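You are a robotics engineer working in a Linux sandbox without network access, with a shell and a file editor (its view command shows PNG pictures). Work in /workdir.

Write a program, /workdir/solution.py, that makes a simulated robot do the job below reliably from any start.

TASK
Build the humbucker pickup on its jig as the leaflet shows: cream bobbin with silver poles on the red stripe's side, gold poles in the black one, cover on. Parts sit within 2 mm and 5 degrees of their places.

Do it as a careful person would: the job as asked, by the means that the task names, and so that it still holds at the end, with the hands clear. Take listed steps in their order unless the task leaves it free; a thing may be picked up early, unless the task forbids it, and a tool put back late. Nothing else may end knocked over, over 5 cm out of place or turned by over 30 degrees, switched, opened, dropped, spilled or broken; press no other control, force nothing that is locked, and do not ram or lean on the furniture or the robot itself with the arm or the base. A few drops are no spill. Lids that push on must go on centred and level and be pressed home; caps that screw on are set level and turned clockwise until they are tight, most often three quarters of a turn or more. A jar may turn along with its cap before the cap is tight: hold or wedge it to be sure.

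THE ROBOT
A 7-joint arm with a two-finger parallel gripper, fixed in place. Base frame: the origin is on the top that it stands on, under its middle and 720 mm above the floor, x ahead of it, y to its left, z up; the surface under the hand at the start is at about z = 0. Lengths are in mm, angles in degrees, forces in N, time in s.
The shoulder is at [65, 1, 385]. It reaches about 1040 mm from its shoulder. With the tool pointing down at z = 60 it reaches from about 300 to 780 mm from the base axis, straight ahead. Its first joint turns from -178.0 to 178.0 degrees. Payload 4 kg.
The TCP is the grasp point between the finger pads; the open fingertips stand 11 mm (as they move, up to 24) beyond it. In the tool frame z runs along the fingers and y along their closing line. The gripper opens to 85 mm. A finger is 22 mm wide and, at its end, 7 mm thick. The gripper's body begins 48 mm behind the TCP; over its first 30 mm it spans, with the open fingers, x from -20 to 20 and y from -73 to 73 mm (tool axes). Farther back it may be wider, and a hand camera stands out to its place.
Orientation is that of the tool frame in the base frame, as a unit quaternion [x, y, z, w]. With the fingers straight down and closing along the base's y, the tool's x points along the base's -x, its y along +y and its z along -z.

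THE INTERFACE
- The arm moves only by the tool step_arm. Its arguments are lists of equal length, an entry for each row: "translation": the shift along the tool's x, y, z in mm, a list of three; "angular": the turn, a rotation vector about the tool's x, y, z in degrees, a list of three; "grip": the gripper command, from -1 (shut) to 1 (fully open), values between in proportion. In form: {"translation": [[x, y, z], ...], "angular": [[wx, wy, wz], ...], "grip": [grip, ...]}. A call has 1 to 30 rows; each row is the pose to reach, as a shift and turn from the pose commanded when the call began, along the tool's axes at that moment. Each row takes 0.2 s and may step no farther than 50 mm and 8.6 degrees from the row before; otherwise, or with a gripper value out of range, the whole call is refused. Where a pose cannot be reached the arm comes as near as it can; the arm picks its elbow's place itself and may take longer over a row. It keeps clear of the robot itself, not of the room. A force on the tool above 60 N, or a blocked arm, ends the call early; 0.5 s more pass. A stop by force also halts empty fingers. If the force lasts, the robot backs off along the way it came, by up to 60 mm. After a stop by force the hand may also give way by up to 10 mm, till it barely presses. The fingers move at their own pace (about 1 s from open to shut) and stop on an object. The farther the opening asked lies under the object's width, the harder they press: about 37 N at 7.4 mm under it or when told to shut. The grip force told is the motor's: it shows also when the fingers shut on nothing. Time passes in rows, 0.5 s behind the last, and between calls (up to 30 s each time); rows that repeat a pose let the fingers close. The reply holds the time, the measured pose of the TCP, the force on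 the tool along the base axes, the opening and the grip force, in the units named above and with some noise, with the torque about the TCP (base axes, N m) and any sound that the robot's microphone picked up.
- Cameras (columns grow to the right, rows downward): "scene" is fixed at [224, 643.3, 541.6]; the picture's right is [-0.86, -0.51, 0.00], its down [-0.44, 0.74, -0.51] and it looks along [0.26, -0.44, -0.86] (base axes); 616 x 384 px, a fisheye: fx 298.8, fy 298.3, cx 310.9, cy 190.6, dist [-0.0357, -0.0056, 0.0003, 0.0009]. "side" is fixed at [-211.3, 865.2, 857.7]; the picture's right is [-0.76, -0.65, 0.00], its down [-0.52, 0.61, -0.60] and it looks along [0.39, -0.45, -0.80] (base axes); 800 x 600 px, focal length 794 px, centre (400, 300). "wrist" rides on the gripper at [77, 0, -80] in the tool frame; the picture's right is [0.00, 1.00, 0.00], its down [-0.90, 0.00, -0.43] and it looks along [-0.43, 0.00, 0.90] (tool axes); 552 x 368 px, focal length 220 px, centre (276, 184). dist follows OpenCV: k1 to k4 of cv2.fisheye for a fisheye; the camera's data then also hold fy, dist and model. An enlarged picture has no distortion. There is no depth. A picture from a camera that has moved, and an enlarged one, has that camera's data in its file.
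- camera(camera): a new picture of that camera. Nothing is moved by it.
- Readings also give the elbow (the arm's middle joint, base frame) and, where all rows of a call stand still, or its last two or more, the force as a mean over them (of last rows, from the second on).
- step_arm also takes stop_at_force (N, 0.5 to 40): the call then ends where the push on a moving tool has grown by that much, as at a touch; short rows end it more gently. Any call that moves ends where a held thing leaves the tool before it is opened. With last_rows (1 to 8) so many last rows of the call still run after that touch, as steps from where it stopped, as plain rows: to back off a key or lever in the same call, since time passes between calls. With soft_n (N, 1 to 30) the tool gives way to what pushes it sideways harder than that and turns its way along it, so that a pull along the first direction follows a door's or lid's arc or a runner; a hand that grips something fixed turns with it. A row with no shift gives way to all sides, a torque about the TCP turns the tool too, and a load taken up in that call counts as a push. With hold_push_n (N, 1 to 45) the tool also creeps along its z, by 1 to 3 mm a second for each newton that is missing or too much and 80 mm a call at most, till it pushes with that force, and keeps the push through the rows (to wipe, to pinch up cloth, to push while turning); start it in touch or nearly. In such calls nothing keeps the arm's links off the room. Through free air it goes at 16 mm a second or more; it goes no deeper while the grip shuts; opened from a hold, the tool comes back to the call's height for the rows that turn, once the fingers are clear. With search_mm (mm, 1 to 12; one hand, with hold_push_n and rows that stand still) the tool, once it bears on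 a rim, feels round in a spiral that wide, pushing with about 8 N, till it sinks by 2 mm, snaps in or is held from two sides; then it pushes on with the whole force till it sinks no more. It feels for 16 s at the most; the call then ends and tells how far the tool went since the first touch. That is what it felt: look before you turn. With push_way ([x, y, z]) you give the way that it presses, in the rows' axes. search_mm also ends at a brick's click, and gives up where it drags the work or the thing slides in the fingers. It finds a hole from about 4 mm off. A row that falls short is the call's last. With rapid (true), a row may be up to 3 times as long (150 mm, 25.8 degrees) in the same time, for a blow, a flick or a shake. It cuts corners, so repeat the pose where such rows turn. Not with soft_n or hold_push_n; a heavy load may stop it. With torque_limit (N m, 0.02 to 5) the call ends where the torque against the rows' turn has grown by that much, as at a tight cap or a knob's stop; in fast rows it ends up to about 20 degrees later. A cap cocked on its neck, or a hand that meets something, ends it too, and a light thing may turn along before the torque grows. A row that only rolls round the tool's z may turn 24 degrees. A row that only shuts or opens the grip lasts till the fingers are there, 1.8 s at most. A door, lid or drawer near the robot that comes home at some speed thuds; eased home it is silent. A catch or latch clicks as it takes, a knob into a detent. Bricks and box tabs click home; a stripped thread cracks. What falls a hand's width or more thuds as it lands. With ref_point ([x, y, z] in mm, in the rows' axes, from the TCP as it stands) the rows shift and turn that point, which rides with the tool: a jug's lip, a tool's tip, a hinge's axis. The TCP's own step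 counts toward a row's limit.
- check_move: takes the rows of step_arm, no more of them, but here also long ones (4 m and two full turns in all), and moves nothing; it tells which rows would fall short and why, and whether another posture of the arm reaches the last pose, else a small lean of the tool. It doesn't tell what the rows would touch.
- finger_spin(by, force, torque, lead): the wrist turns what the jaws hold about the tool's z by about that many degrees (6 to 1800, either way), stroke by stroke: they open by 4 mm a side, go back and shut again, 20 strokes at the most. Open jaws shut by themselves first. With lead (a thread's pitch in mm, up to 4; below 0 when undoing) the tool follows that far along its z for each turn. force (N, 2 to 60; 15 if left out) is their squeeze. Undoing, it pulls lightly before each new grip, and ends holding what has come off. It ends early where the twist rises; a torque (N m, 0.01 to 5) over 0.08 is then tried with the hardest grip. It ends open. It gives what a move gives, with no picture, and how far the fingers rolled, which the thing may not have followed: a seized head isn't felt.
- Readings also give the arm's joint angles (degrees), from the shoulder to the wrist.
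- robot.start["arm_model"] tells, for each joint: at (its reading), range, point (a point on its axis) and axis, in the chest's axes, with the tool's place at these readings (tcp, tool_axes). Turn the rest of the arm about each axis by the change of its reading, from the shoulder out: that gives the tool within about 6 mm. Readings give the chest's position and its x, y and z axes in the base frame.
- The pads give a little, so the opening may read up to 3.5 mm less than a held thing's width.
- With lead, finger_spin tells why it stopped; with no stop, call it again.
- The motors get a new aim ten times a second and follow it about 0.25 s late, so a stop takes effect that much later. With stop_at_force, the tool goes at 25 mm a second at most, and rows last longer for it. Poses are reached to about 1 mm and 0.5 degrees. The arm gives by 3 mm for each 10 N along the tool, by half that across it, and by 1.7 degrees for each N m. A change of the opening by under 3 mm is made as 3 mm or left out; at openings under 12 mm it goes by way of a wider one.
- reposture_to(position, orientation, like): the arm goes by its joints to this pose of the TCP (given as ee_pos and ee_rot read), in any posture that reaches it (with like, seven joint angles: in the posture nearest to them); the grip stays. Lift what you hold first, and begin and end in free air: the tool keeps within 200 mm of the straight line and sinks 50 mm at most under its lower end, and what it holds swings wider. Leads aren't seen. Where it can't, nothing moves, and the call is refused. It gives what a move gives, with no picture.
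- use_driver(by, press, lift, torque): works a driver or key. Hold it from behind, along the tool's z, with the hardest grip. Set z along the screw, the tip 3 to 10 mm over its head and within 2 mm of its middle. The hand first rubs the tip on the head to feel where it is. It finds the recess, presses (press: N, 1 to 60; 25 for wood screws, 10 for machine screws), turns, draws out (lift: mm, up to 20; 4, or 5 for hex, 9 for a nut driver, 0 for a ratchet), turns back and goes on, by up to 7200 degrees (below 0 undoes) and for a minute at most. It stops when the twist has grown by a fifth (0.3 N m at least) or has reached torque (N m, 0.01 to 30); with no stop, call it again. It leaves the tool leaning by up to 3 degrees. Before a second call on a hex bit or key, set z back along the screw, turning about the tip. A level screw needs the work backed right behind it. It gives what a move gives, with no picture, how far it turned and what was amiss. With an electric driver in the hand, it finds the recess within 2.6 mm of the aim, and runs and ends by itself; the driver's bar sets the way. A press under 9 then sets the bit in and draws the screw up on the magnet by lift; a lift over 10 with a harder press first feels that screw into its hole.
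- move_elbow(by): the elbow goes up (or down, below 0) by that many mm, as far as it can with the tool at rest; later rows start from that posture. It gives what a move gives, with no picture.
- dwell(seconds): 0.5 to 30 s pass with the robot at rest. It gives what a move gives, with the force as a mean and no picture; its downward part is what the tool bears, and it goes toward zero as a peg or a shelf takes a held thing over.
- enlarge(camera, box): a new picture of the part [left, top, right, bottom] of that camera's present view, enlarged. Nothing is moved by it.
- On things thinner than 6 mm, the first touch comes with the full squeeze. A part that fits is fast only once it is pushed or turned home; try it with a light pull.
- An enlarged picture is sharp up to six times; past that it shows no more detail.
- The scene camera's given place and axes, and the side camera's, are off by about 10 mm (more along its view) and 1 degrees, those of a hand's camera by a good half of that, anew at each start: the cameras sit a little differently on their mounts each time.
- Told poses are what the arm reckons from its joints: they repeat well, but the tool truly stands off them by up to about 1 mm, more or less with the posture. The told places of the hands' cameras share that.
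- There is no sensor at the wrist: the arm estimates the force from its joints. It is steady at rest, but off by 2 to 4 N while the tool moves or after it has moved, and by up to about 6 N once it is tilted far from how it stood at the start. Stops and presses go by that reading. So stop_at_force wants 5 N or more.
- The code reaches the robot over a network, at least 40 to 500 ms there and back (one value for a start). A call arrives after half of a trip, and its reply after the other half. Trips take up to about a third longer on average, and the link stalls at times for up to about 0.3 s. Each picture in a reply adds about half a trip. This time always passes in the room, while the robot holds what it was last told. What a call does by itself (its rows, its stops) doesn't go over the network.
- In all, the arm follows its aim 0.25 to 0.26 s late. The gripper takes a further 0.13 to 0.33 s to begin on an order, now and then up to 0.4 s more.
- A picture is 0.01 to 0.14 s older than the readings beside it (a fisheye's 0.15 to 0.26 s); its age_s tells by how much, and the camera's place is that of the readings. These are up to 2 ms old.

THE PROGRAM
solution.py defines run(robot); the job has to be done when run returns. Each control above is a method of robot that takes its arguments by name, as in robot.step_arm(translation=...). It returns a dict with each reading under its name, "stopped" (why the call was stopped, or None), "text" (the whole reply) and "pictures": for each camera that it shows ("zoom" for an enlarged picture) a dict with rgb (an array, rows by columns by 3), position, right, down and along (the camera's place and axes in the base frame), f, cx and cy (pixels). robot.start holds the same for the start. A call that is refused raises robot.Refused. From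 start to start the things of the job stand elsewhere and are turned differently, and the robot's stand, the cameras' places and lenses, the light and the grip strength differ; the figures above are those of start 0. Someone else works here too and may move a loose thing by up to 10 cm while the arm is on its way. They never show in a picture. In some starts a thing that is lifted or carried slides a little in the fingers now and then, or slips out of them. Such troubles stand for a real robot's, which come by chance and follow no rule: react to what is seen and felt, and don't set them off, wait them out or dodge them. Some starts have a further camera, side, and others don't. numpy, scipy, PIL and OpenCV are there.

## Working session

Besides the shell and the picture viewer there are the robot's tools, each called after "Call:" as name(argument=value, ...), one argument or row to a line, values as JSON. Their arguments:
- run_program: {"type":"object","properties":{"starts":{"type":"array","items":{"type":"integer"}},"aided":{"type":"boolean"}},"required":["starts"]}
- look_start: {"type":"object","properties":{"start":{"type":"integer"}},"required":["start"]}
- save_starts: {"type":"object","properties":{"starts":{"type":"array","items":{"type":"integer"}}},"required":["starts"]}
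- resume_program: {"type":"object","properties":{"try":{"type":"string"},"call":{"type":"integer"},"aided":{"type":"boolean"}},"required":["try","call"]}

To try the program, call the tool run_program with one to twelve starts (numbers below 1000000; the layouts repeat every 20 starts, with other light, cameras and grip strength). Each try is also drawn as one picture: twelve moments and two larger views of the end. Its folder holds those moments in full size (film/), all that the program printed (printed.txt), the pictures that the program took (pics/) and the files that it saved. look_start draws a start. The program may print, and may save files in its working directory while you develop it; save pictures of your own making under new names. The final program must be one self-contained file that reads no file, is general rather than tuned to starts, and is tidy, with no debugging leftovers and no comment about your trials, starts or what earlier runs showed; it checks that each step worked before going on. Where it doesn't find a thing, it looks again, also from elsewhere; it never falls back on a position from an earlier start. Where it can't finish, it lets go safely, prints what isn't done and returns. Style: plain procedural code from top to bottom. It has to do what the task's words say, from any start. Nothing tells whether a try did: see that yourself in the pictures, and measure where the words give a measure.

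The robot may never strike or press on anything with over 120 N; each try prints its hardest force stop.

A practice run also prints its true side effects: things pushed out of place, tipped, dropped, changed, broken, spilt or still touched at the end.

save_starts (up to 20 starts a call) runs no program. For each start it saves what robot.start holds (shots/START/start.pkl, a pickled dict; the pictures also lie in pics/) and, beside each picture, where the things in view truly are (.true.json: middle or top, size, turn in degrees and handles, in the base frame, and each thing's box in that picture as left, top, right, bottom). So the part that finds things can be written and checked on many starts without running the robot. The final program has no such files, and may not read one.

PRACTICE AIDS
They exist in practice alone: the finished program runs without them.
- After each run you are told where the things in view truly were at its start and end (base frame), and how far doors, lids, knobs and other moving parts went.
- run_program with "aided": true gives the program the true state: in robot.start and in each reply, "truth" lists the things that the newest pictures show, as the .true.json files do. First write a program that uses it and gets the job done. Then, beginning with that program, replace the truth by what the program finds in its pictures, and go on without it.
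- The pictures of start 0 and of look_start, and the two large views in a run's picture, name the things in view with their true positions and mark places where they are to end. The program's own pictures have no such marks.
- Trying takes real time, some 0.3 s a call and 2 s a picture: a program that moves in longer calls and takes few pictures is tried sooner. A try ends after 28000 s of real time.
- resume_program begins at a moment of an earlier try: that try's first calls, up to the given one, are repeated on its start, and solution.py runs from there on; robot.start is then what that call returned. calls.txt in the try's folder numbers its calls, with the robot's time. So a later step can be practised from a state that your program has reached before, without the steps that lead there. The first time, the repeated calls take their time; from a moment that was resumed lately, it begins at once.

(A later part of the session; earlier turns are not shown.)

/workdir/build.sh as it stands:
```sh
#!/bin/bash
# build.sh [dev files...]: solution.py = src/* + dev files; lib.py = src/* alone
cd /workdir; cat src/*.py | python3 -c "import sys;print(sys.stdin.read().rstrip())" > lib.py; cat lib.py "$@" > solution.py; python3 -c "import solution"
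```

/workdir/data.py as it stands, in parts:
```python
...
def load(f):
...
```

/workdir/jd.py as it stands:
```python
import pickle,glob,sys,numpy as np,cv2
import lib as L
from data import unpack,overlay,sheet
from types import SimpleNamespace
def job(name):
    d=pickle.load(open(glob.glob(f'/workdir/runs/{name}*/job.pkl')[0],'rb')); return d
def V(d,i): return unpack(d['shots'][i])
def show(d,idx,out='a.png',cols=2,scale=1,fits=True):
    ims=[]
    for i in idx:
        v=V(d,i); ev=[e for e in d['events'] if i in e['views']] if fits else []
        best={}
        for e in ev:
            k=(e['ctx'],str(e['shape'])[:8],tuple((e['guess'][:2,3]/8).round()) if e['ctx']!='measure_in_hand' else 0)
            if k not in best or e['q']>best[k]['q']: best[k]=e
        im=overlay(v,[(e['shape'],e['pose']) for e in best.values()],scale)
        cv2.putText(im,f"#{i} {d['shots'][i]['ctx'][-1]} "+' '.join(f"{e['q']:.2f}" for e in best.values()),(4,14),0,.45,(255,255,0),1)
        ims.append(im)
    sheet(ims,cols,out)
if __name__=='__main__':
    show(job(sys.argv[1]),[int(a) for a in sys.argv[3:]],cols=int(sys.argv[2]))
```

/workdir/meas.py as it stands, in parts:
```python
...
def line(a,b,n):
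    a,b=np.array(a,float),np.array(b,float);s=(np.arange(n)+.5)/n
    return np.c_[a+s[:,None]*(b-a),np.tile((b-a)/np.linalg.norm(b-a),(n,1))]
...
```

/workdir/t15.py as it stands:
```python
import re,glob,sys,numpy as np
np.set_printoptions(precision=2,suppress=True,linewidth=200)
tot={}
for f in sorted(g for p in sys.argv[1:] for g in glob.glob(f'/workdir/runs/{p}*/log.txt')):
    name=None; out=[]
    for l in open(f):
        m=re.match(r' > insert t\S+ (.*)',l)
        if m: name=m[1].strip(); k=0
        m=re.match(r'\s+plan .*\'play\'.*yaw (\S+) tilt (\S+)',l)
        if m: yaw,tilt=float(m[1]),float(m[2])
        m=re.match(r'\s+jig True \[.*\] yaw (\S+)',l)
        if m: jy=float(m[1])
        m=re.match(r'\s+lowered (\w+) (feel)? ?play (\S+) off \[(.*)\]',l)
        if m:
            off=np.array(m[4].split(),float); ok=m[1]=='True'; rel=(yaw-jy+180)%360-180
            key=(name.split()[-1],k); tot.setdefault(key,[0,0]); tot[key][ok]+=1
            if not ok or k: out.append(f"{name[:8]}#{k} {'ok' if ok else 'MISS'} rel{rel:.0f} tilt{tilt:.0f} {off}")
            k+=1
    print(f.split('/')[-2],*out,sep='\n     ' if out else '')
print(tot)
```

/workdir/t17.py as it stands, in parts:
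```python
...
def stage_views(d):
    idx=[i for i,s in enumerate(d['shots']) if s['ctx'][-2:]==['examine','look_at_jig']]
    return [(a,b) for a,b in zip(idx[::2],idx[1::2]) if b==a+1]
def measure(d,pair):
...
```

Call:
run_program(
  starts=[412,413,414,415,416,417,418,419,423,424,428,430],
)

```text
start 412: the program ran to its end; ended at 738 s after 470 calls; force stops 0; side effects: none; picture: runs/024_start412/film.png
truly, at the start (base frame, mm): brass baseplate middle [272.0, 159.0, 25.0], turned -135.0 degrees; wound cream bobbin middle [318.0, 113.0, 16.0], turned -135.0 degrees; wound black bobbin middle [339.0, 41.0, 16.0], turned -105.0 degrees; silver pole piece middle [542.0, 447.0, 23.0], turned -135.0 degrees; silver pole piece middle [547.0, 325.0, 19.0], turned -159.0 degrees; silver pole piece middle [256.0, 297.0, 10.0], turned 60.0 degrees; silver pole piece middle [366.0, 282.0, 19.0], turned -92.0 degrees; gold pole piece middle [686.0, 310.0, 5.0], turned -141.0 degrees; gold pole piece middle [516.0, 422.0, 23.0], turned -135.0 degrees; gold pole piece middle [271.0, 241.0, 10.0], turned -20.0 degrees; gold pole piece middle [413.0, 371.0, 10.0], turned -129.0 degrees; black pickup cover middle [584.0, 263.0, 17.0], turned -155.0 degrees; pickup leaflet middle [589.0, 26.0, 133.0], turned -131.0 degrees; pickup jig middle [424.0, 240.0, 24.0], turned -135.0 degrees; pickup parts board middle [431.0, 233.0, 9.0], turned -135.0 degrees
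truly, at the end (base frame, mm): brass baseplate middle [424.0, 241.0, 36.0], turned -135.0 degrees; wound cream bobbin middle [416.0, 248.0, 39.0], turned -135.0 degrees; wound black bobbin middle [431.0, 233.0, 39.0], turned -135.0 degrees; silver pole piece middle [409.0, 242.0, 42.0], turned -150.0 degrees; silver pole piece middle [396.0, 229.0, 42.0], turned -150.0 degrees; silver pole piece middle [436.0, 269.0, 42.0], turned 134.0 degrees; silver pole piece middle [423.0, 255.0, 42.0], turned -88.0 degrees; gold pole piece middle [425.0, 226.0, 42.0], turned 30.0 degrees; gold pole piece middle [438.0, 240.0, 42.0], turned -150.0 degrees; gold pole piece middle [412.0, 213.0, 42.0], turned 115.0 degrees; gold pole piece middle [452.0, 253.0, 42.0], turned -64.0 degrees; black pickup cover middle [424.0, 241.0, 41.0], turned -135.0 degrees; pickup jig middle [424.0, 241.0, 24.0], turned -135.0 degrees; pickup parts board middle [431.0, 233.0, 9.0], turned -135.0 degrees; pickup leaflet middle [589.0, 26.0, 133.0], turned -131.0 degrees; blue flannel middle [233.0, -163.0, 17.0], its own corners [[264.0, -91.0, 1.0], [161.0, -131.0, 2.0], [181.0, -247.0, 7.0], [342.0, -159.0, 3.0]], 30% lying open
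Trying again: the gold pole is not in the fingers.
The pickup is built.

start 413: the program ran to its end; ended at 512 s after 362 calls; force stops 0; side effects: none; picture: runs/024_start413/film.png
truly, at the start (base frame, mm): brass baseplate middle [645.0, -120.0, 25.0], turned 0.0 degrees; wound cream bobbin middle [707.0, -3.0, 16.0], turned -31.0 degrees; wound black bobbin middle [601.0, 27.0, 16.0], turned -172.0 degrees; silver pole piece middle [257.0, -229.0, 10.0], turned 11.0 degrees; silver pole piece middle [274.0, -54.0, 19.0], turned 23.0 degrees; silver pole piece middle [323.0, -91.0, 23.0], turned 0.0 degrees; silver pole piece middle [631.0, -184.0, 10.0], turned -92.0 degrees; gold pole piece middle [251.0, -91.0, 23.0], turned 0.0 degrees; gold pole piece middle [224.0, 2.0, 19.0], turned -145.0 degrees; gold pole piece middle [392.0, -145.0, 19.0], turned -63.0 degrees; gold pole piece middle [473.0, -137.0, 19.0], turned 177.0 degrees; black pickup cover middle [305.0, -5.0, 17.0], turned 0.0 degrees; pickup leaflet middle [548.0, 168.0, 133.0], turned 0.0 degrees; pickup jig middle [480.0, -70.0, 24.0], turned 0.0 degrees; pickup parts board middle [480.0, -60.0, 9.0], turned 0.0 degrees
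truly, at the end (base frame, mm): brass baseplate middle [480.0, -70.0, 36.0], turned 0.0 degrees; wound cream bobbin middle [481.0, -82.0, 39.0], turned 0.0 degrees; wound black bobbin middle [481.0, -60.0, 39.0], turned -180.0 degrees; silver pole piece middle [471.0, -82.0, 42.0], turned 45.0 degrees; silver pole piece middle [490.0, -82.0, 42.0], turned 12.0 degrees; silver pole piece middle [509.0, -82.0, 42.0], turned 89.0 degrees; silver pole piece middle [452.0, -82.0, 42.0], turned 15.0 degrees; gold pole piece middle [509.0, -59.0, 42.0], turned 15.0 degrees; gold pole piece middle [490.0, -60.0, 42.0], turned -162.0 degrees; gold pole piece middle [471.0, -60.0, 42.0], turned -43.0 degrees; gold pole piece middle [452.0, -60.0, 42.0], turned -73.0 degrees; black pickup cover middle [480.0, -71.0, 41.0], turned 0.0 degrees; pickup jig middle [480.0, -70.0, 24.0], turned 0.0 degrees; pickup parts board middle [480.0, -60.0, 9.0], turned 0.0 degrees; pickup leaflet middle [548.0, 168.0, 133.0], turned 0.0 degrees
The pickup is built.

start 414: the program ran to its end; ended at 570 s after 363 calls; force stops 0; side effects: none; picture: runs/024_start414/film.png
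truly, at the start (base frame, mm): brass baseplate middle [124.0, -237.0, 25.0], turned 135.0 degrees; wound cream bobbin middle [-8.0, -275.0, 16.0], turned -154.0 degrees; wound black bobbin middle [97.0, -400.0, 16.0], turned -44.0 degrees; silver pole piece middle [445.0, -488.0, 10.0], turned 10.0 degrees; silver pole piece middle [320.0, -544.0, 19.0], turned -78.0 degrees; silver pole piece middle [314.0, -420.0, 19.0], turned 99.0 degrees; silver pole piece middle [346.0, -385.0, 10.0], turned -130.0 degrees; gold pole piece middle [397.0, -445.0, 10.0], turned -78.0 degrees; gold pole piece middle [327.0, -603.0, 19.0], turned 69.0 degrees; gold pole piece middle [199.0, -241.0, 10.0], turned -10.0 degrees; gold pole piece middle [173.0, -198.0, 10.0], turned -115.0 degrees; black pickup cover middle [250.0, -537.0, 17.0], turned 39.0 degrees; pickup jig middle [205.0, -389.0, 24.0], turned 135.0 degrees; pickup parts board middle [198.0, -396.0, 9.0], turned 135.0 degrees; pickup leaflet middle [-57.0, -490.0, 133.0], turned 134.0 degrees
truly, at the end (base frame, mm): brass baseplate middle [205.0, -389.0, 36.0], turned 135.0 degrees; wound cream bobbin middle [213.0, -381.0, 39.0], turned -45.0 degrees; wound black bobbin middle [198.0, -396.0, 39.0], turned -45.0 degrees; silver pole piece middle [207.0, -375.0, 42.0], turned -59.0 degrees; silver pole piece middle [234.0, -402.0, 42.0], turned 5.0 degrees; silver pole piece middle [193.0, -361.0, 42.0], turned 95.0 degrees; silver pole piece middle [220.0, -388.0, 42.0], turned -154.0 degrees; gold pole piece middle [178.0, -376.0, 42.0], turned 3.0 degrees; gold pole piece middle [205.0, -403.0, 42.0], turned 59.0 degrees; gold pole piece middle [218.0, -417.0, 42.0], turned 88.0 degrees; gold pole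 piece middle [191.0, -389.0, 42.0], turned -91.0 degrees; black pickup cover middle [206.0, -389.0, 41.0], turned 135.0 degrees; pickup jig middle [205.0, -389.0, 24.0], turned 135.0 degrees; pickup parts board middle [198.0, -396.0, 9.0], turned 135.0 degrees; pickup leaflet middle [-57.0, -490.0, 133.0], turned 134.0 degrees
The pickup is built.

start 415: the program ran to its end; ended at 654 s after 448 calls; force stops 0; side effects: none; picture: runs/024_start415/film.png
truly, at the start (base frame, mm): brass baseplate middle [18.0, -272.0, 25.0], turned 135.0 degrees; wound cream bobbin middle [-127.0, -288.0, 16.0], turned 19.0 degrees; wound black bobbin middle [-76.0, -332.0, 16.0], turned -152.0 degrees; silver pole piece middle [340.0, -490.0, 10.0], turned -90.0 degrees; silver pole piece middle [312.0, -498.0, 9.0], turned -113.0 degrees; silver pole piece middle [122.0, -327.0, 19.0], turned 55.0 degrees; silver pole piece middle [20.0, -338.0, 19.0], turned -103.0 degrees; gold pole piece middle [276.0, -571.0, 23.0], turned 135.0 degrees; gold pole piece middle [244.0, -668.0, 5.0], turned 45.0 degrees; gold pole piece middle [150.0, -247.0, 10.0], turned -10.0 degrees; gold pole piece middle [131.0, -295.0, 10.0], turned 156.0 degrees; black pickup cover middle [76.0, -540.0, 17.0], turned -66.0 degrees; pickup leaflet middle [-100.0, -602.0, 133.0], turned 139.0 degrees; blue flannel middle [-305.0, -233.0, 17.0], its own corners [[-232.0, -264.0, 1.0], [-272.0, -161.0, 2.0], [-389.0, -181.0, 7.0], [-300.0, -342.0, 3.0]], 30% lying open; pickup jig middle [99.0, -424.0, 24.0], turned 135.0 degrees; pickup parts board middle [92.0, -431.0, 9.0], turned 135.0 degrees
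truly, at the end (base frame, mm): brass baseplate middle [99.0, -424.0, 36.0], turned 135.0 degrees; wound cream bobbin middle [107.0, -417.0, 39.0], turned 135.0 degrees; wound black bobbin middle [91.0, -432.0, 39.0], turned -45.0 degrees; silver pole piece middle [127.0, -436.0, 42.0], turned -30.0 degrees; silver pole piece middle [87.0, -397.0, 42.0], turned -149.0 degrees; silver pole piece middle [100.0, -410.0, 42.0], turned 64.0 degrees; silver pole piece middle [114.0, -424.0, 42.0], turned -91.0 degrees; gold pole piece middle [111.0, -452.0, 42.0], turned -135.0 degrees; gold pole piece middle [71.0, -413.0, 42.0], turned 28.0 degrees; gold pole piece middle [98.0, -439.0, 42.0], turned -32.0 degrees; gold pole piece middle [84.0, -425.0, 42.0], turned 149.0 degrees; black pickup cover middle [98.0, -425.0, 41.0], turned -45.0 degrees; pickup jig middle [99.0, -424.0, 24.0], turned 135.0 degrees; pickup parts board middle [92.0, -431.0, 9.0], turned 135.0 degrees; pickup leaflet middle [-100.0, -602.0, 133.0], turned 139.0 degrees; blue flannel middle [-305.0, -233.0, 17.0], its own corners [[-232.0, -264.0, 1.0], [-272.0, -161.0, 2.0], [-389.0, -181.0, 7.0], [-300.0, -342.0, 3.0]], 30% lying open
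Trying again: the gold pole is not where it was seen.
The pickup is built.

start 416: the program ran to its end; ended at 590 s after 361 calls; force stops 0; side effects: none; picture: runs/024_start416/film.png
truly, at the start (base frame, mm): brass baseplate middle [130.0, 305.0, 25.0], turned -90.0 degrees; wound cream bobbin middle [198.0, 336.0, 16.0], turned -113.0 degrees; wound black bobbin middle [277.0, 468.0, 16.0], turned -60.0 degrees; silver pole piece middle [22.0, 706.0, 10.0], turned -16.0 degrees; silver pole piece middle [201.0, 578.0, 19.0], turned 96.0 degrees; silver pole piece middle [98.0, 404.0, 19.0], turned -74.0 degrees; silver pole piece middle [84.0, 618.0, 10.0], turned 104.0 degrees; gold pole piece middle [190.0, 656.0, 19.0], turned 46.0 degrees; gold pole piece middle [117.0, 663.0, 23.0], turned -90.0 degrees; gold pole piece middle [73.0, 577.0, 10.0], turned 147.0 degrees; gold pole piece middle [91.0, 442.0, 19.0], turned 83.0 degrees; black pickup cover middle [275.0, 625.0, 17.0], turned 43.0 degrees; pickup jig middle [180.0, 470.0, 24.0], turned -90.0 degrees; pickup parts board middle [190.0, 470.0, 9.0], turned -90.0 degrees; pickup leaflet middle [456.0, 446.0, 133.0], turned -89.0 degrees
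truly, at the end (base frame, mm): brass baseplate middle [180.0, 470.0, 36.0], turned -90.0 degrees; wound cream bobbin middle [168.0, 470.0, 39.0], turned -90.0 degrees; wound black bobbin middle [190.0, 470.0, 39.0], turned -90.0 degrees; silver pole piece middle [168.0, 480.0, 42.0], turned -34.0 degrees; silver pole piece middle [169.0, 499.0, 42.0], turned -167.0 degrees; silver pole piece middle [168.0, 461.0, 42.0], turned -77.0 degrees; silver pole piece middle [168.0, 442.0, 42.0], turned -163.0 degrees; gold pole piece middle [190.0, 480.0, 42.0], turned 43.0 degrees; gold pole piece middle [191.0, 499.0, 42.0], turned 0.0 degrees; gold pole piece middle [190.0, 460.0, 42.0], turned 77.0 degrees; gold pole piece middle [190.0, 441.0, 42.0], turned 78.0 degrees; black pickup cover middle [180.0, 470.0, 41.0], turned 90.0 degrees; pickup jig middle [180.0, 470.0, 24.0], turned -90.0 degrees; pickup parts board middle [190.0, 470.0, 9.0], turned -90.0 degrees; pickup leaflet middle [456.0, 446.0, 133.0], turned -89.0 degrees
Trying again: the cream bobbin is not where it was seen.
The pickup is built.

start 417: the program ran to its end; ended at 534 s after 370 calls; force stops 0; side effects: none; picture: runs/024_start417/film.png
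truly, at the start (base frame, mm): brass baseplate middle [645.0, -120.0, 25.0], turned 0.0 degrees; wound cream bobbin middle [627.0, -54.0, 16.0], turned -176.0 degrees; wound black bobbin middle [530.0, 36.0, 16.0], turned 82.0 degrees; silver pole piece middle [241.0, -232.0, 10.0], turned 113.0 degrees; silver pole piece middle [295.0, -30.0, 19.0], turned 28.0 degrees; silver pole piece middle [541.0, -141.0, 19.0], turned 174.0 degrees; silver pole piece middle [368.0, -179.0, 10.0], turned 155.0 degrees; gold pole piece middle [307.0, -57.0, 19.0], turned 134.0 degrees; gold pole piece middle [287.0, -133.0, 23.0], turned 0.0 degrees; gold pole piece middle [323.0, -133.0, 23.0], turned 0.0 degrees; gold pole piece middle [468.0, -173.0, 10.0], turned 79.0 degrees; black pickup cover middle [402.0, 33.0, 17.0], turned 2.0 degrees; pickup jig middle [480.0, -70.0, 24.0], turned 0.0 degrees; pickup parts board middle [480.0, -60.0, 9.0], turned 0.0 degrees
truly, at the end (base frame, mm): brass baseplate middle [480.0, -70.0, 36.0], turned 0.0 degrees; wound cream bobbin middle [481.0, -80.0, 39.0], turned 180.0 degrees; wound black bobbin middle [481.0, -59.0, 39.0], turned 0.0 degrees; silver pole piece middle [510.0, -81.0, 42.0], turned 170.0 degrees; silver pole piece middle [472.0, -80.0, 42.0], turned 53.0 degrees; silver pole piece middle [452.0, -81.0, 42.0], turned -74.0 degrees; silver pole piece middle [491.0, -81.0, 42.0], turned 164.0 degrees; gold pole piece middle [452.0, -58.0, 42.0], turned 107.0 degrees; gold pole piece middle [491.0, -58.0, 42.0], turned 15.0 degrees; gold pole piece middle [471.0, -58.0, 42.0], turned 15.0 degrees; gold pole piece middle [510.0, -58.0, 42.0], turned 162.0 degrees; black pickup cover middle [480.0, -69.0,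 41.0], turned 0.0 degrees; pickup jig middle [480.0, -70.0, 24.0], turned 0.0 degrees; pickup parts board middle [480.0, -60.0, 9.0], turned 0.0 degrees; pickup leaflet middle [472.0, 203.0, 133.0], turned -3.0 degrees
The pickup is built.

start 418: the program ran to its end; ended at 593 s after 417 calls; force stops 0; side effects: none; picture: runs/024_start418/film.png
truly, at the start (base frame, mm): brass baseplate middle [180.0, 305.0, 25.0], turned -90.0 degrees; wound cream bobbin middle [305.0, 230.0, 16.0], turned -155.0 degrees; wound black bobbin middle [318.0, 320.0, 16.0], turned -3.0 degrees; silver pole piece middle [167.0, 699.0, 23.0], turned -90.0 degrees; silver pole piece middle [244.0, 620.0, 19.0], turned -90.0 degrees; silver pole piece middle [152.0, 430.0, 19.0], turned 60.0 degrees; silver pole piece middle [114.0, 355.0, 10.0], turned 34.0 degrees; gold pole piece middle [209.0, 699.0, 23.0], turned -90.0 degrees; gold pole piece middle [259.0, 591.0, 19.0], turned -128.0 degrees; gold pole piece middle [68.0, 386.0, 10.0], turned -177.0 degrees; gold pole piece middle [129.0, 479.0, 5.0], turned -89.0 degrees; black pickup cover middle [330.0, 585.0, 17.0], turned 2.0 degrees; pickup jig middle [230.0, 470.0, 24.0], turned -90.0 degrees; pickup parts board middle [240.0, 470.0, 9.0], turned -90.0 degrees; pickup leaflet middle [490.0, 455.0, 133.0], turned -90.0 degrees
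truly, at the end (base frame, mm): brass baseplate middle [230.0, 470.0, 36.0], turned -90.0 degrees; wound cream bobbin middle [219.0, 470.0, 39.0], turned -90.0 degrees; wound black bobbin middle [240.0, 470.0, 39.0], turned 90.0 degrees; silver pole piece middle [219.0, 441.0, 42.0], turned -105.0 degrees; silver pole piece middle [219.0, 480.0, 42.0], turned -90.0 degrees; silver pole piece middle [219.0, 461.0, 42.0], turned 134.0 degrees; silver pole piece middle [219.0, 498.0, 42.0], turned 102.0 degrees; gold pole piece middle [241.0, 460.0, 42.0], turned -105.0 degrees; gold pole piece middle [240.0, 479.0, 42.0], turned -138.0 degrees; gold pole piece middle [241.0, 498.0, 42.0], turned -106.0 degrees; gold pole piece middle [240.0, 441.0, 42.0], turned 105.0 degrees; black pickup cover middle [229.0, 470.0, 41.0], turned 90.0 degrees; pickup jig middle [230.0, 470.0, 24.0], turned -90.0 degrees; pickup parts board middle [240.0, 470.0, 9.0], turned -90.0 degrees; pickup leaflet middle [490.0, 455.0, 133.0], turned -90.0 degrees
Trying again: a move was stopped: stopped in row 7: the held thing left the tool; the commanded pose is now the measured one.
Trying again: a move was stopped: stopped in row 3: the held thing left the tool; the commanded pose is now the measured one.
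The pickup is built.

start 419: the program ran to its end; ended at 822 s after 422 calls; force stops 0; side effects: none; picture: runs/024_start419/film.png
truly, at the start (base frame, mm): brass baseplate middle [53.0, -237.0, 25.0], turned 135.0 degrees; wound cream bobbin middle [7.0, -283.0, 16.0], turned 135.0 degrees; wound black bobbin middle [-93.0, -322.0, 15.0], turned 163.0 degrees; silver pole piece middle [412.0, -440.0, 10.0], turned 151.0 degrees; silver pole piece middle [269.0, -531.0, 19.0], turned 111.0 degrees; silver pole piece middle [234.0, -336.0, 10.0], turned 9.0 degrees; silver pole piece middle [156.0, -267.0, 5.0], turned -41.0 degrees; gold pole piece middle [216.0, -540.0, 19.0], turned 70.0 degrees; gold pole piece middle [278.0, -607.0, 19.0], turned -94.0 degrees; gold pole piece middle [177.0, -238.0, 10.0], turned 96.0 degrees; gold pole piece middle [253.0, -366.0, 10.0], turned 93.0 degrees; black pickup cover middle [30.0, -439.0, 17.0], turned 160.0 degrees; pickup leaflet middle [-76.0, -562.0, 133.0], turned 133.0 degrees; pickup jig middle [134.0, -389.0, 24.0], turned 135.0 degrees; pickup parts board middle [127.0, -396.0, 9.0], turned 135.0 degrees
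truly, at the end (base frame, mm): brass baseplate middle [134.0, -389.0, 36.0], turned 135.0 degrees; wound cream bobbin middle [141.0, -381.0, 39.0], turned 135.0 degrees; wound black bobbin middle [126.0, -397.0, 39.0], turned 134.0 degrees; silver pole piece middle [148.0, -388.0, 42.0], turned 118.0 degrees; silver pole piece middle [161.0, -401.0, 42.0], turned 176.0 degrees; silver pole piece middle [134.0, -374.0, 42.0], turned 124.0 degrees; silver pole piece middle [121.0, -361.0, 42.0], turned 93.0 degrees; gold pole piece middle [119.0, -390.0, 42.0], turned 61.0 degrees; gold pole piece middle [106.0, -376.0, 42.0], turned -88.0 degrees; gold pole piece middle [146.0, -417.0, 42.0], turned 176.0 degrees; gold pole piece middle [133.0, -403.0, 42.0], turned 81.0 degrees; black pickup cover middle [134.0, -389.0, 41.0], turned -45.0 degrees; pickup jig middle [134.0, -389.0, 24.0], turned 135.0 degrees; pickup parts board middle [127.0, -396.0, 9.0], turned 135.0 degrees; pickup leaflet middle [-76.0, -562.0, 133.0], turned 133.0 degrees; blue flannel middle [-269.0, -197.0, 17.0], its own corners [[-197.0, -228.0, 1.0], [-237.0, -126.0, 2.0], [-354.0, -145.0, 7.0], [-265.0, -306.0, 3.0]], 30% lying open
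The pickup is built.

start 423: the program ran to its end; ended at 622 s after 392 calls; force stops 0; side effects: none; picture: runs/024_start423/film.png
truly, at the start (base frame, mm): brass baseplate middle [80.0, 255.0, 25.0], turned -90.0 degrees; wound cream bobbin middle [165.0, 226.0, 16.0], turned 31.0 degrees; wound black bobbin middle [225.0, 487.0, 16.0], turned 93.0 degrees; silver pole piece middle [67.0, 649.0, 23.0], turned -90.0 degrees; silver pole piece middle [138.0, 645.0, 19.0], turned 169.0 degrees; silver pole piece middle [117.0, 515.0, 19.0], turned 119.0 degrees; silver pole piece middle [60.0, 408.0, 19.0], turned -40.0 degrees; gold pole piece middle [156.0, 529.0, 19.0], turned 75.0 degrees; gold pole piece middle [67.0, 613.0, 23.0], turned -90.0 degrees; gold pole piece middle [58.0, 499.0, 19.0], turned -61.0 degrees; gold pole piece middle [-16.0, 328.0, 10.0], turned -81.0 degrees; black pickup cover middle [195.0, 595.0, 17.0], turned -90.0 degrees; pickup leaflet middle [376.0, 362.0, 133.0], turned -93.0 degrees; pickup jig middle [130.0, 420.0, 24.0], turned -90.0 degrees; pickup parts board middle [140.0, 420.0, 9.0], turned -90.0 degrees
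truly, at the end (base frame, mm): brass baseplate middle [130.0, 421.0, 36.0], turned -90.0 degrees; wound cream bobbin middle [120.0, 421.0, 39.0], turned 90.0 degrees; wound black bobbin middle [141.0, 421.0, 39.0], turned 90.0 degrees; silver pole piece middle [119.0, 431.0, 42.0], turned -89.0 degrees; silver pole piece middle [119.0, 450.0, 42.0], turned -110.0 degrees; silver pole piece middle [119.0, 411.0, 42.0], turned 117.0 degrees; silver pole piece middle [120.0, 393.0, 42.0], turned 41.0 degrees; gold pole piece middle [141.0, 450.0, 42.0], turned 165.0 degrees; gold pole piece middle [141.0, 412.0, 42.0], turned -105.0 degrees; gold pole piece middle [141.0, 392.0, 42.0], turned -75.0 degrees; gold pole piece middle [141.0, 430.0, 42.0], turned -101.0 degrees; black pickup cover middle [130.0, 421.0, 41.0], turned -90.0 degrees; pickup jig middle [130.0, 420.0, 24.0], turned -90.0 degrees; pickup parts board middle [140.0, 420.0, 9.0], turned -90.0 degrees; pickup leaflet middle [376.0, 362.0, 133.0], turned -93.0 degrees
The pickup is built.

start 424: the program ran to its end; ended at 514 s after 366 calls; force stops 0; side effects: none; picture: runs/024_start424/film.png
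truly, at the start (base frame, mm): brass baseplate middle [272.0, 159.0, 25.0], turned -135.0 degrees; wound cream bobbin middle [359.0, 122.0, 16.0], turned -77.0 degrees; wound black bobbin middle [339.0, 16.0, 16.0], turned -20.0 degrees; silver pole piece middle [501.0, 469.0, 10.0], turned 49.0 degrees; silver pole piece middle [546.0, 392.0, 23.0], turned -135.0 degrees; silver pole piece middle [394.0, 346.0, 10.0], turned 66.0 degrees; silver pole piece middle [445.0, 396.0, 10.0], turned -126.0 degrees; gold pole piece middle [653.0, 354.0, 19.0], turned 8.0 degrees; gold pole piece middle [666.0, 375.0, 10.0], turned 31.0 degrees; gold pole piece middle [301.0, 236.0, 19.0], turned -142.0 degrees; gold pole piece middle [350.0, 308.0, 10.0], turned -114.0 degrees; black pickup cover middle [561.0, 301.0, 17.0], turned -3.0 degrees; pickup jig middle [424.0, 240.0, 24.0], turned -135.0 degrees; pickup parts board middle [431.0, 233.0, 9.0], turned -135.0 degrees; pickup leaflet middle [632.0, 89.0, 133.0], turned -132.0 degrees
truly, at the end (base frame, mm): brass baseplate middle [424.0, 240.0, 36.0], turned -135.0 degrees; wound cream bobbin middle [416.0, 248.0, 39.0], turned 45.0 degrees; wound black bobbin middle [432.0, 232.0, 39.0], turned 45.0 degrees; silver pole piece middle [423.0, 255.0, 42.0], turned -32.0 degrees; silver pole piece middle [436.0, 268.0, 42.0], turned -45.0 degrees; silver pole piece middle [395.0, 227.0, 42.0], turned 147.0 degrees; silver pole piece middle [409.0, 241.0, 42.0], turned 155.0 degrees; gold pole piece middle [452.0, 252.0, 42.0], turned 90.0 degrees; gold pole piece middle [425.0, 225.0, 42.0], turned 28.0 degrees; gold pole piece middle [411.0, 212.0, 42.0], turned -148.0 degrees; gold pole piece middle [438.0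, 239.0, 42.0], turned -121.0 degrees; black pickup cover middle [424.0, 240.0, 41.0], turned 45.0 degrees; pickup jig middle [424.0, 240.0, 24.0], turned -135.0 degrees; pickup parts board middle [431.0, 233.0, 9.0], turned -135.0 degrees; pickup leaflet middle [632.0, 89.0, 133.0], turned -132.0 degrees
The pickup is built.

start 428: the program ran to its end; ended at 506 s after 360 calls; force stops 0; side effects: none; picture: runs/024_start428/film.png
truly, at the start (base frame, mm): brass baseplate middle [308.0, 53.0, 25.0], turned -135.0 degrees; wound cream bobbin middle [354.0, 7.0, 16.0], turned -135.0 degrees; wound black bobbin middle [424.0, -67.0, 14.0], turned -104.0 degrees; silver pole piece middle [540.0, 383.0, 10.0], turned 155.0 degrees; silver pole piece middle [681.0, 265.0, 19.0], turned 81.0 degrees; silver pole piece middle [477.0, 302.0, 10.0], turned 29.0 degrees; silver pole piece middle [276.0, 112.0, 10.0], turned 116.0 degrees; gold pole piece middle [537.0, 189.0, 19.0], turned -58.0 degrees; gold pole piece middle [600.0, 262.0, 19.0], turned -21.0 degrees; gold pole piece middle [412.0, 202.0, 19.0], turned -52.0 degrees; gold pole piece middle [448.0, 268.0, 10.0], turned -160.0 degrees; black pickup cover middle [643.0, 192.0, 17.0], turned 138.0 degrees; pickup jig middle [460.0, 134.0, 24.0], turned -135.0 degrees; pickup parts board middle [467.0, 127.0, 9.0], turned -135.0 degrees
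truly, at the end (base frame, mm): brass baseplate middle [460.0, 135.0, 36.0], turned -135.0 degrees; wound cream bobbin middle [452.0, 143.0, 39.0], turned -135.0 degrees; wound black bobbin middle [467.0, 128.0, 39.0], turned -135.0 degrees; silver pole piece middle [432.0, 123.0, 42.0], turned 147.0 degrees; silver pole piece middle [458.0, 150.0, 42.0], turned 91.0 degrees; silver pole piece middle [445.0, 137.0, 42.0], turned 13.0 degrees; silver pole piece middle [472.0, 163.0, 42.0], turned 154.0 degrees; gold pole piece middle [474.0, 134.0, 42.0], turned -61.0 degrees; gold pole piece middle [447.0, 108.0, 42.0], turned -28.0 degrees; gold pole piece middle [461.0, 121.0, 42.0], turned -55.0 degrees; gold pole piece middle [488.0, 148.0, 42.0], turned -63.0 degrees; black pickup cover middle [460.0, 135.0, 41.0], turned -135.0 degrees; pickup jig middle [460.0, 134.0, 24.0], turned -135.0 degrees; pickup parts board middle [467.0, 127.0, 9.0], turned -135.0 degrees; pickup leaflet middle [655.0, -55.0, 133.0], turned -134.0 degrees; blue flannel middle [268.0, -269.0, 17.0], its own corners [[299.0, -197.0, 1.0], [197.0, -237.0, 2.0], [216.0, -354.0, 7.0], [377.0, -265.0, 3.0]], 30% lying open
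The pickup is built.

start 430: the program ran to its end; ended at 599 s after 358 calls; force stops 0; side effects: none; picture: runs/024_start430/film.png
truly, at the start (base frame, mm): brass baseplate middle [255.0, -130.0, 25.0], turned 180.0 degrees; wound cream bobbin middle [255.0, -195.0, 16.0], turned 180.0 degrees; wound black bobbin middle [255.0, -255.0, 16.0], turned 180.0 degrees; silver pole piece middle [654.0, -30.0, 10.0], turned -16.0 degrees; silver pole piece middle [689.0, -266.0, 10.0], turned 177.0 degrees; silver pole piece middle [477.0, -79.0, 10.0], turned -98.0 degrees; silver pole piece middle [559.0, -93.0, 19.0], turned -113.0 degrees; gold pole piece middle [649.0, -159.0, 23.0], turned 180.0 degrees; gold pole piece middle [602.0, -202.0, 19.0], turned 168.0 degrees; gold pole piece middle [380.0, -80.0, 10.0], turned -151.0 degrees; gold pole piece middle [341.0, -54.0, 10.0], turned 93.0 degrees; black pickup cover middle [618.0, -285.0, 17.0], turned 36.0 degrees; pickup leaflet middle [380.0, -457.0, 133.0], turned -177.0 degrees; pickup jig middle [420.0, -180.0, 24.0], turned 180.0 degrees; pickup parts board middle [420.0, -190.0, 9.0], turned 180.0 degrees
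truly, at the end (base frame, mm): brass baseplate middle [420.0, -180.0, 36.0], turned 180.0 degrees; wound cream bobbin middle [419.0, -168.0, 39.0], turned -180.0 degrees; wound black bobbin middle [420.0, -191.0, 39.0], turned -180.0 degrees; silver pole piece middle [448.0, -168.0, 42.0], turned 58.0 degrees; silver pole piece middle [429.0, -168.0, 42.0], turned 169.0 degrees; silver pole piece middle [410.0, -168.0, 42.0], turned -102.0 degrees; silver pole piece middle [391.0, -168.0, 42.0], turned -141.0 degrees; gold pole piece middle [410.0, -191.0, 42.0], turned 165.0 degrees; gold pole piece middle [429.0, -191.0, 42.0], turned 162.0 degrees; gold pole piece middle [448.0, -191.0, 42.0], turned -63.0 degrees; gold pole piece middle [391.0, -191.0, 42.0], turned 71.0 degrees; black pickup cover middle [420.0, -180.0, 41.0], turned 0.0 degrees; pickup jig middle [420.0, -180.0, 24.0], turned 180.0 degrees; pickup parts board middle [420.0, -190.0, 9.0], turned 180.0 degrees; pickup leaflet middle [380.0, -457.0, 133.0], turned -177.0 degrees; blue flannel middle [-1.0, -330.0, 17.0], its own corners [[72.0, -300.0, 1.0], [-28.0, -256.0, 2.0], [-97.0, -353.0, 7.0], [79.0, -404.0, 3.0]], 30% lying open
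The pickup is built.
```

```bash
cd /workdir; python3 t15.py 024; cat > t19.py <<'E'
from t17 import *
for f in sorted(g for p in sys.argv[1:] for g in glob.glob(f'runs/{p}*/job.pkl')):
    d=pickle.load(open(f,'rb')); prs=stage_views(d); line=[]
    for pair in prs:
        jig,n,out=measure(d,pair)
        o=[v[0] for k,v in out.items() if k[0] in('pole','plate','bobbin','cover')]
        if o: line.append(f"{n}:{max(norm(v[:2]) for v in o):.1f}")
    print(f.split('/')[1],*line)
E
python3 t19.py 024
```

```text
024_start412
024_start413
     gold pol#0 MISS rel-0 tilt24 [ 0.41  0.82 13.49]
     gold pol#1 ok rel-0 tilt24 [-0.07 -0.43  7.9 ]
024_start414
     silver p#0 MISS rel180 tilt0 [-0.76  0.45 13.07]
     silver p#1 ok rel180 tilt0 [ 0.32 -0.03  3.93]
024_start415
024_start416
024_start417
     silver p#0 MISS rel0 tilt8 [ 0.69 -0.   13.5 ]
     silver p#1 ok rel0 tilt8 [-0.02 -0.06  5.14]
     gold pol#0 MISS rel-0 tilt0 [ 0.22 -0.11 13.26]
     gold pol#1 ok rel-0 tilt0 [-0.5   0.15  3.69]
     gold pol#0 MISS rel0 tilt0 [ 0.62  0.22 13.68]
     gold pol#1 ok rel-0 tilt0 [-0.57 -0.11  4.3 ]
024_start418
024_start419
024_start423
     silver p#0 MISS rel-180 tilt0 [-0.17  0.34 13.56]
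     silver p#1 MISS rel-180 tilt0 [-0.42  0.09 13.46]
     silver p#2 ok rel-180 tilt0 [-0.27 -0.08  4.22]
     silver p#0 MISS rel180 tilt0 [-0.05  0.46 13.2 ]
     silver p#1 ok rel180 tilt0 [0.33 0.25 4.35]
     gold pol#0 MISS rel-180 tilt0 [-0.21  0.27 13.22]
     gold pol#1 ok rel-180 tilt0 [ 0.17 -0.1   3.56]
024_start424
024_start428
024_start430
{('baseplate', 0): [0, 12], ('bobbin', 0): [0, 24], ('pole', 0): [8, 88], ('cover', 0): [0, 12], ('pole', 1): [1, 7], ('pole', 2): [0, 1]}
024_start412 1:0.2 2:0.6 3:0.4 3:0.6 3:0.6 4:0.5
024_start413 1:0.7 2:0.8 3:0.9 3:1.2 3:1.4 4:0.4
024_start414 1:0.1 2:0.2 3:0.5 3:0.8 3:0.9 4:0.8
024_start415 1:0.2 2:0.2 3:0.4 3:0.5 3:0.6 4:1.1
024_start416 1:0.2 2:1.1 3:0.8 3:0.7 3:0.7 4:0.3
024_start417 1:0.4 2:0.2 3:0.5 3:1.1 3:0.9 4:0.6
024_start418 1:0.2 2:0.1 3:0.7 3:0.5 3:0.9 4:0.6
024_start419 1:1.1 2:1.6 3:1.8 3:1.8 3:1.6 4:0.6
024_start423 1:0.6 2:0.2 3:0.5 3:1.6 3:1.2 4:1.3
024_start424 1:0.6 2:0.2 3:0.4 3:1.1 3:1.1 4:0.6
024_start428 1:0.2 2:0.3 3:0.7 3:0.9 3:0.8 4:0.2
024_start430 1:0.6 2:0.7 3:0.7 3:1.5 3:1.6 4:0.3
```

```bash
cd /workdir && ./build.sh && diff solution.py good_024.py && echo clean; grep -n -i "open(\|pickle\|truth\|start [0-9]\|trial\|debug\|TODO" solution.py; grep -n "print(" solution.py
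```

```text
clean
1776:            print(f"Trying again: {trouble}.")
1794:        print("The pickup is built.")
1796:        print(f"Stopped: {trouble}. Not fitted: {', '.join(step.name for step in missing(cell))}.")
```

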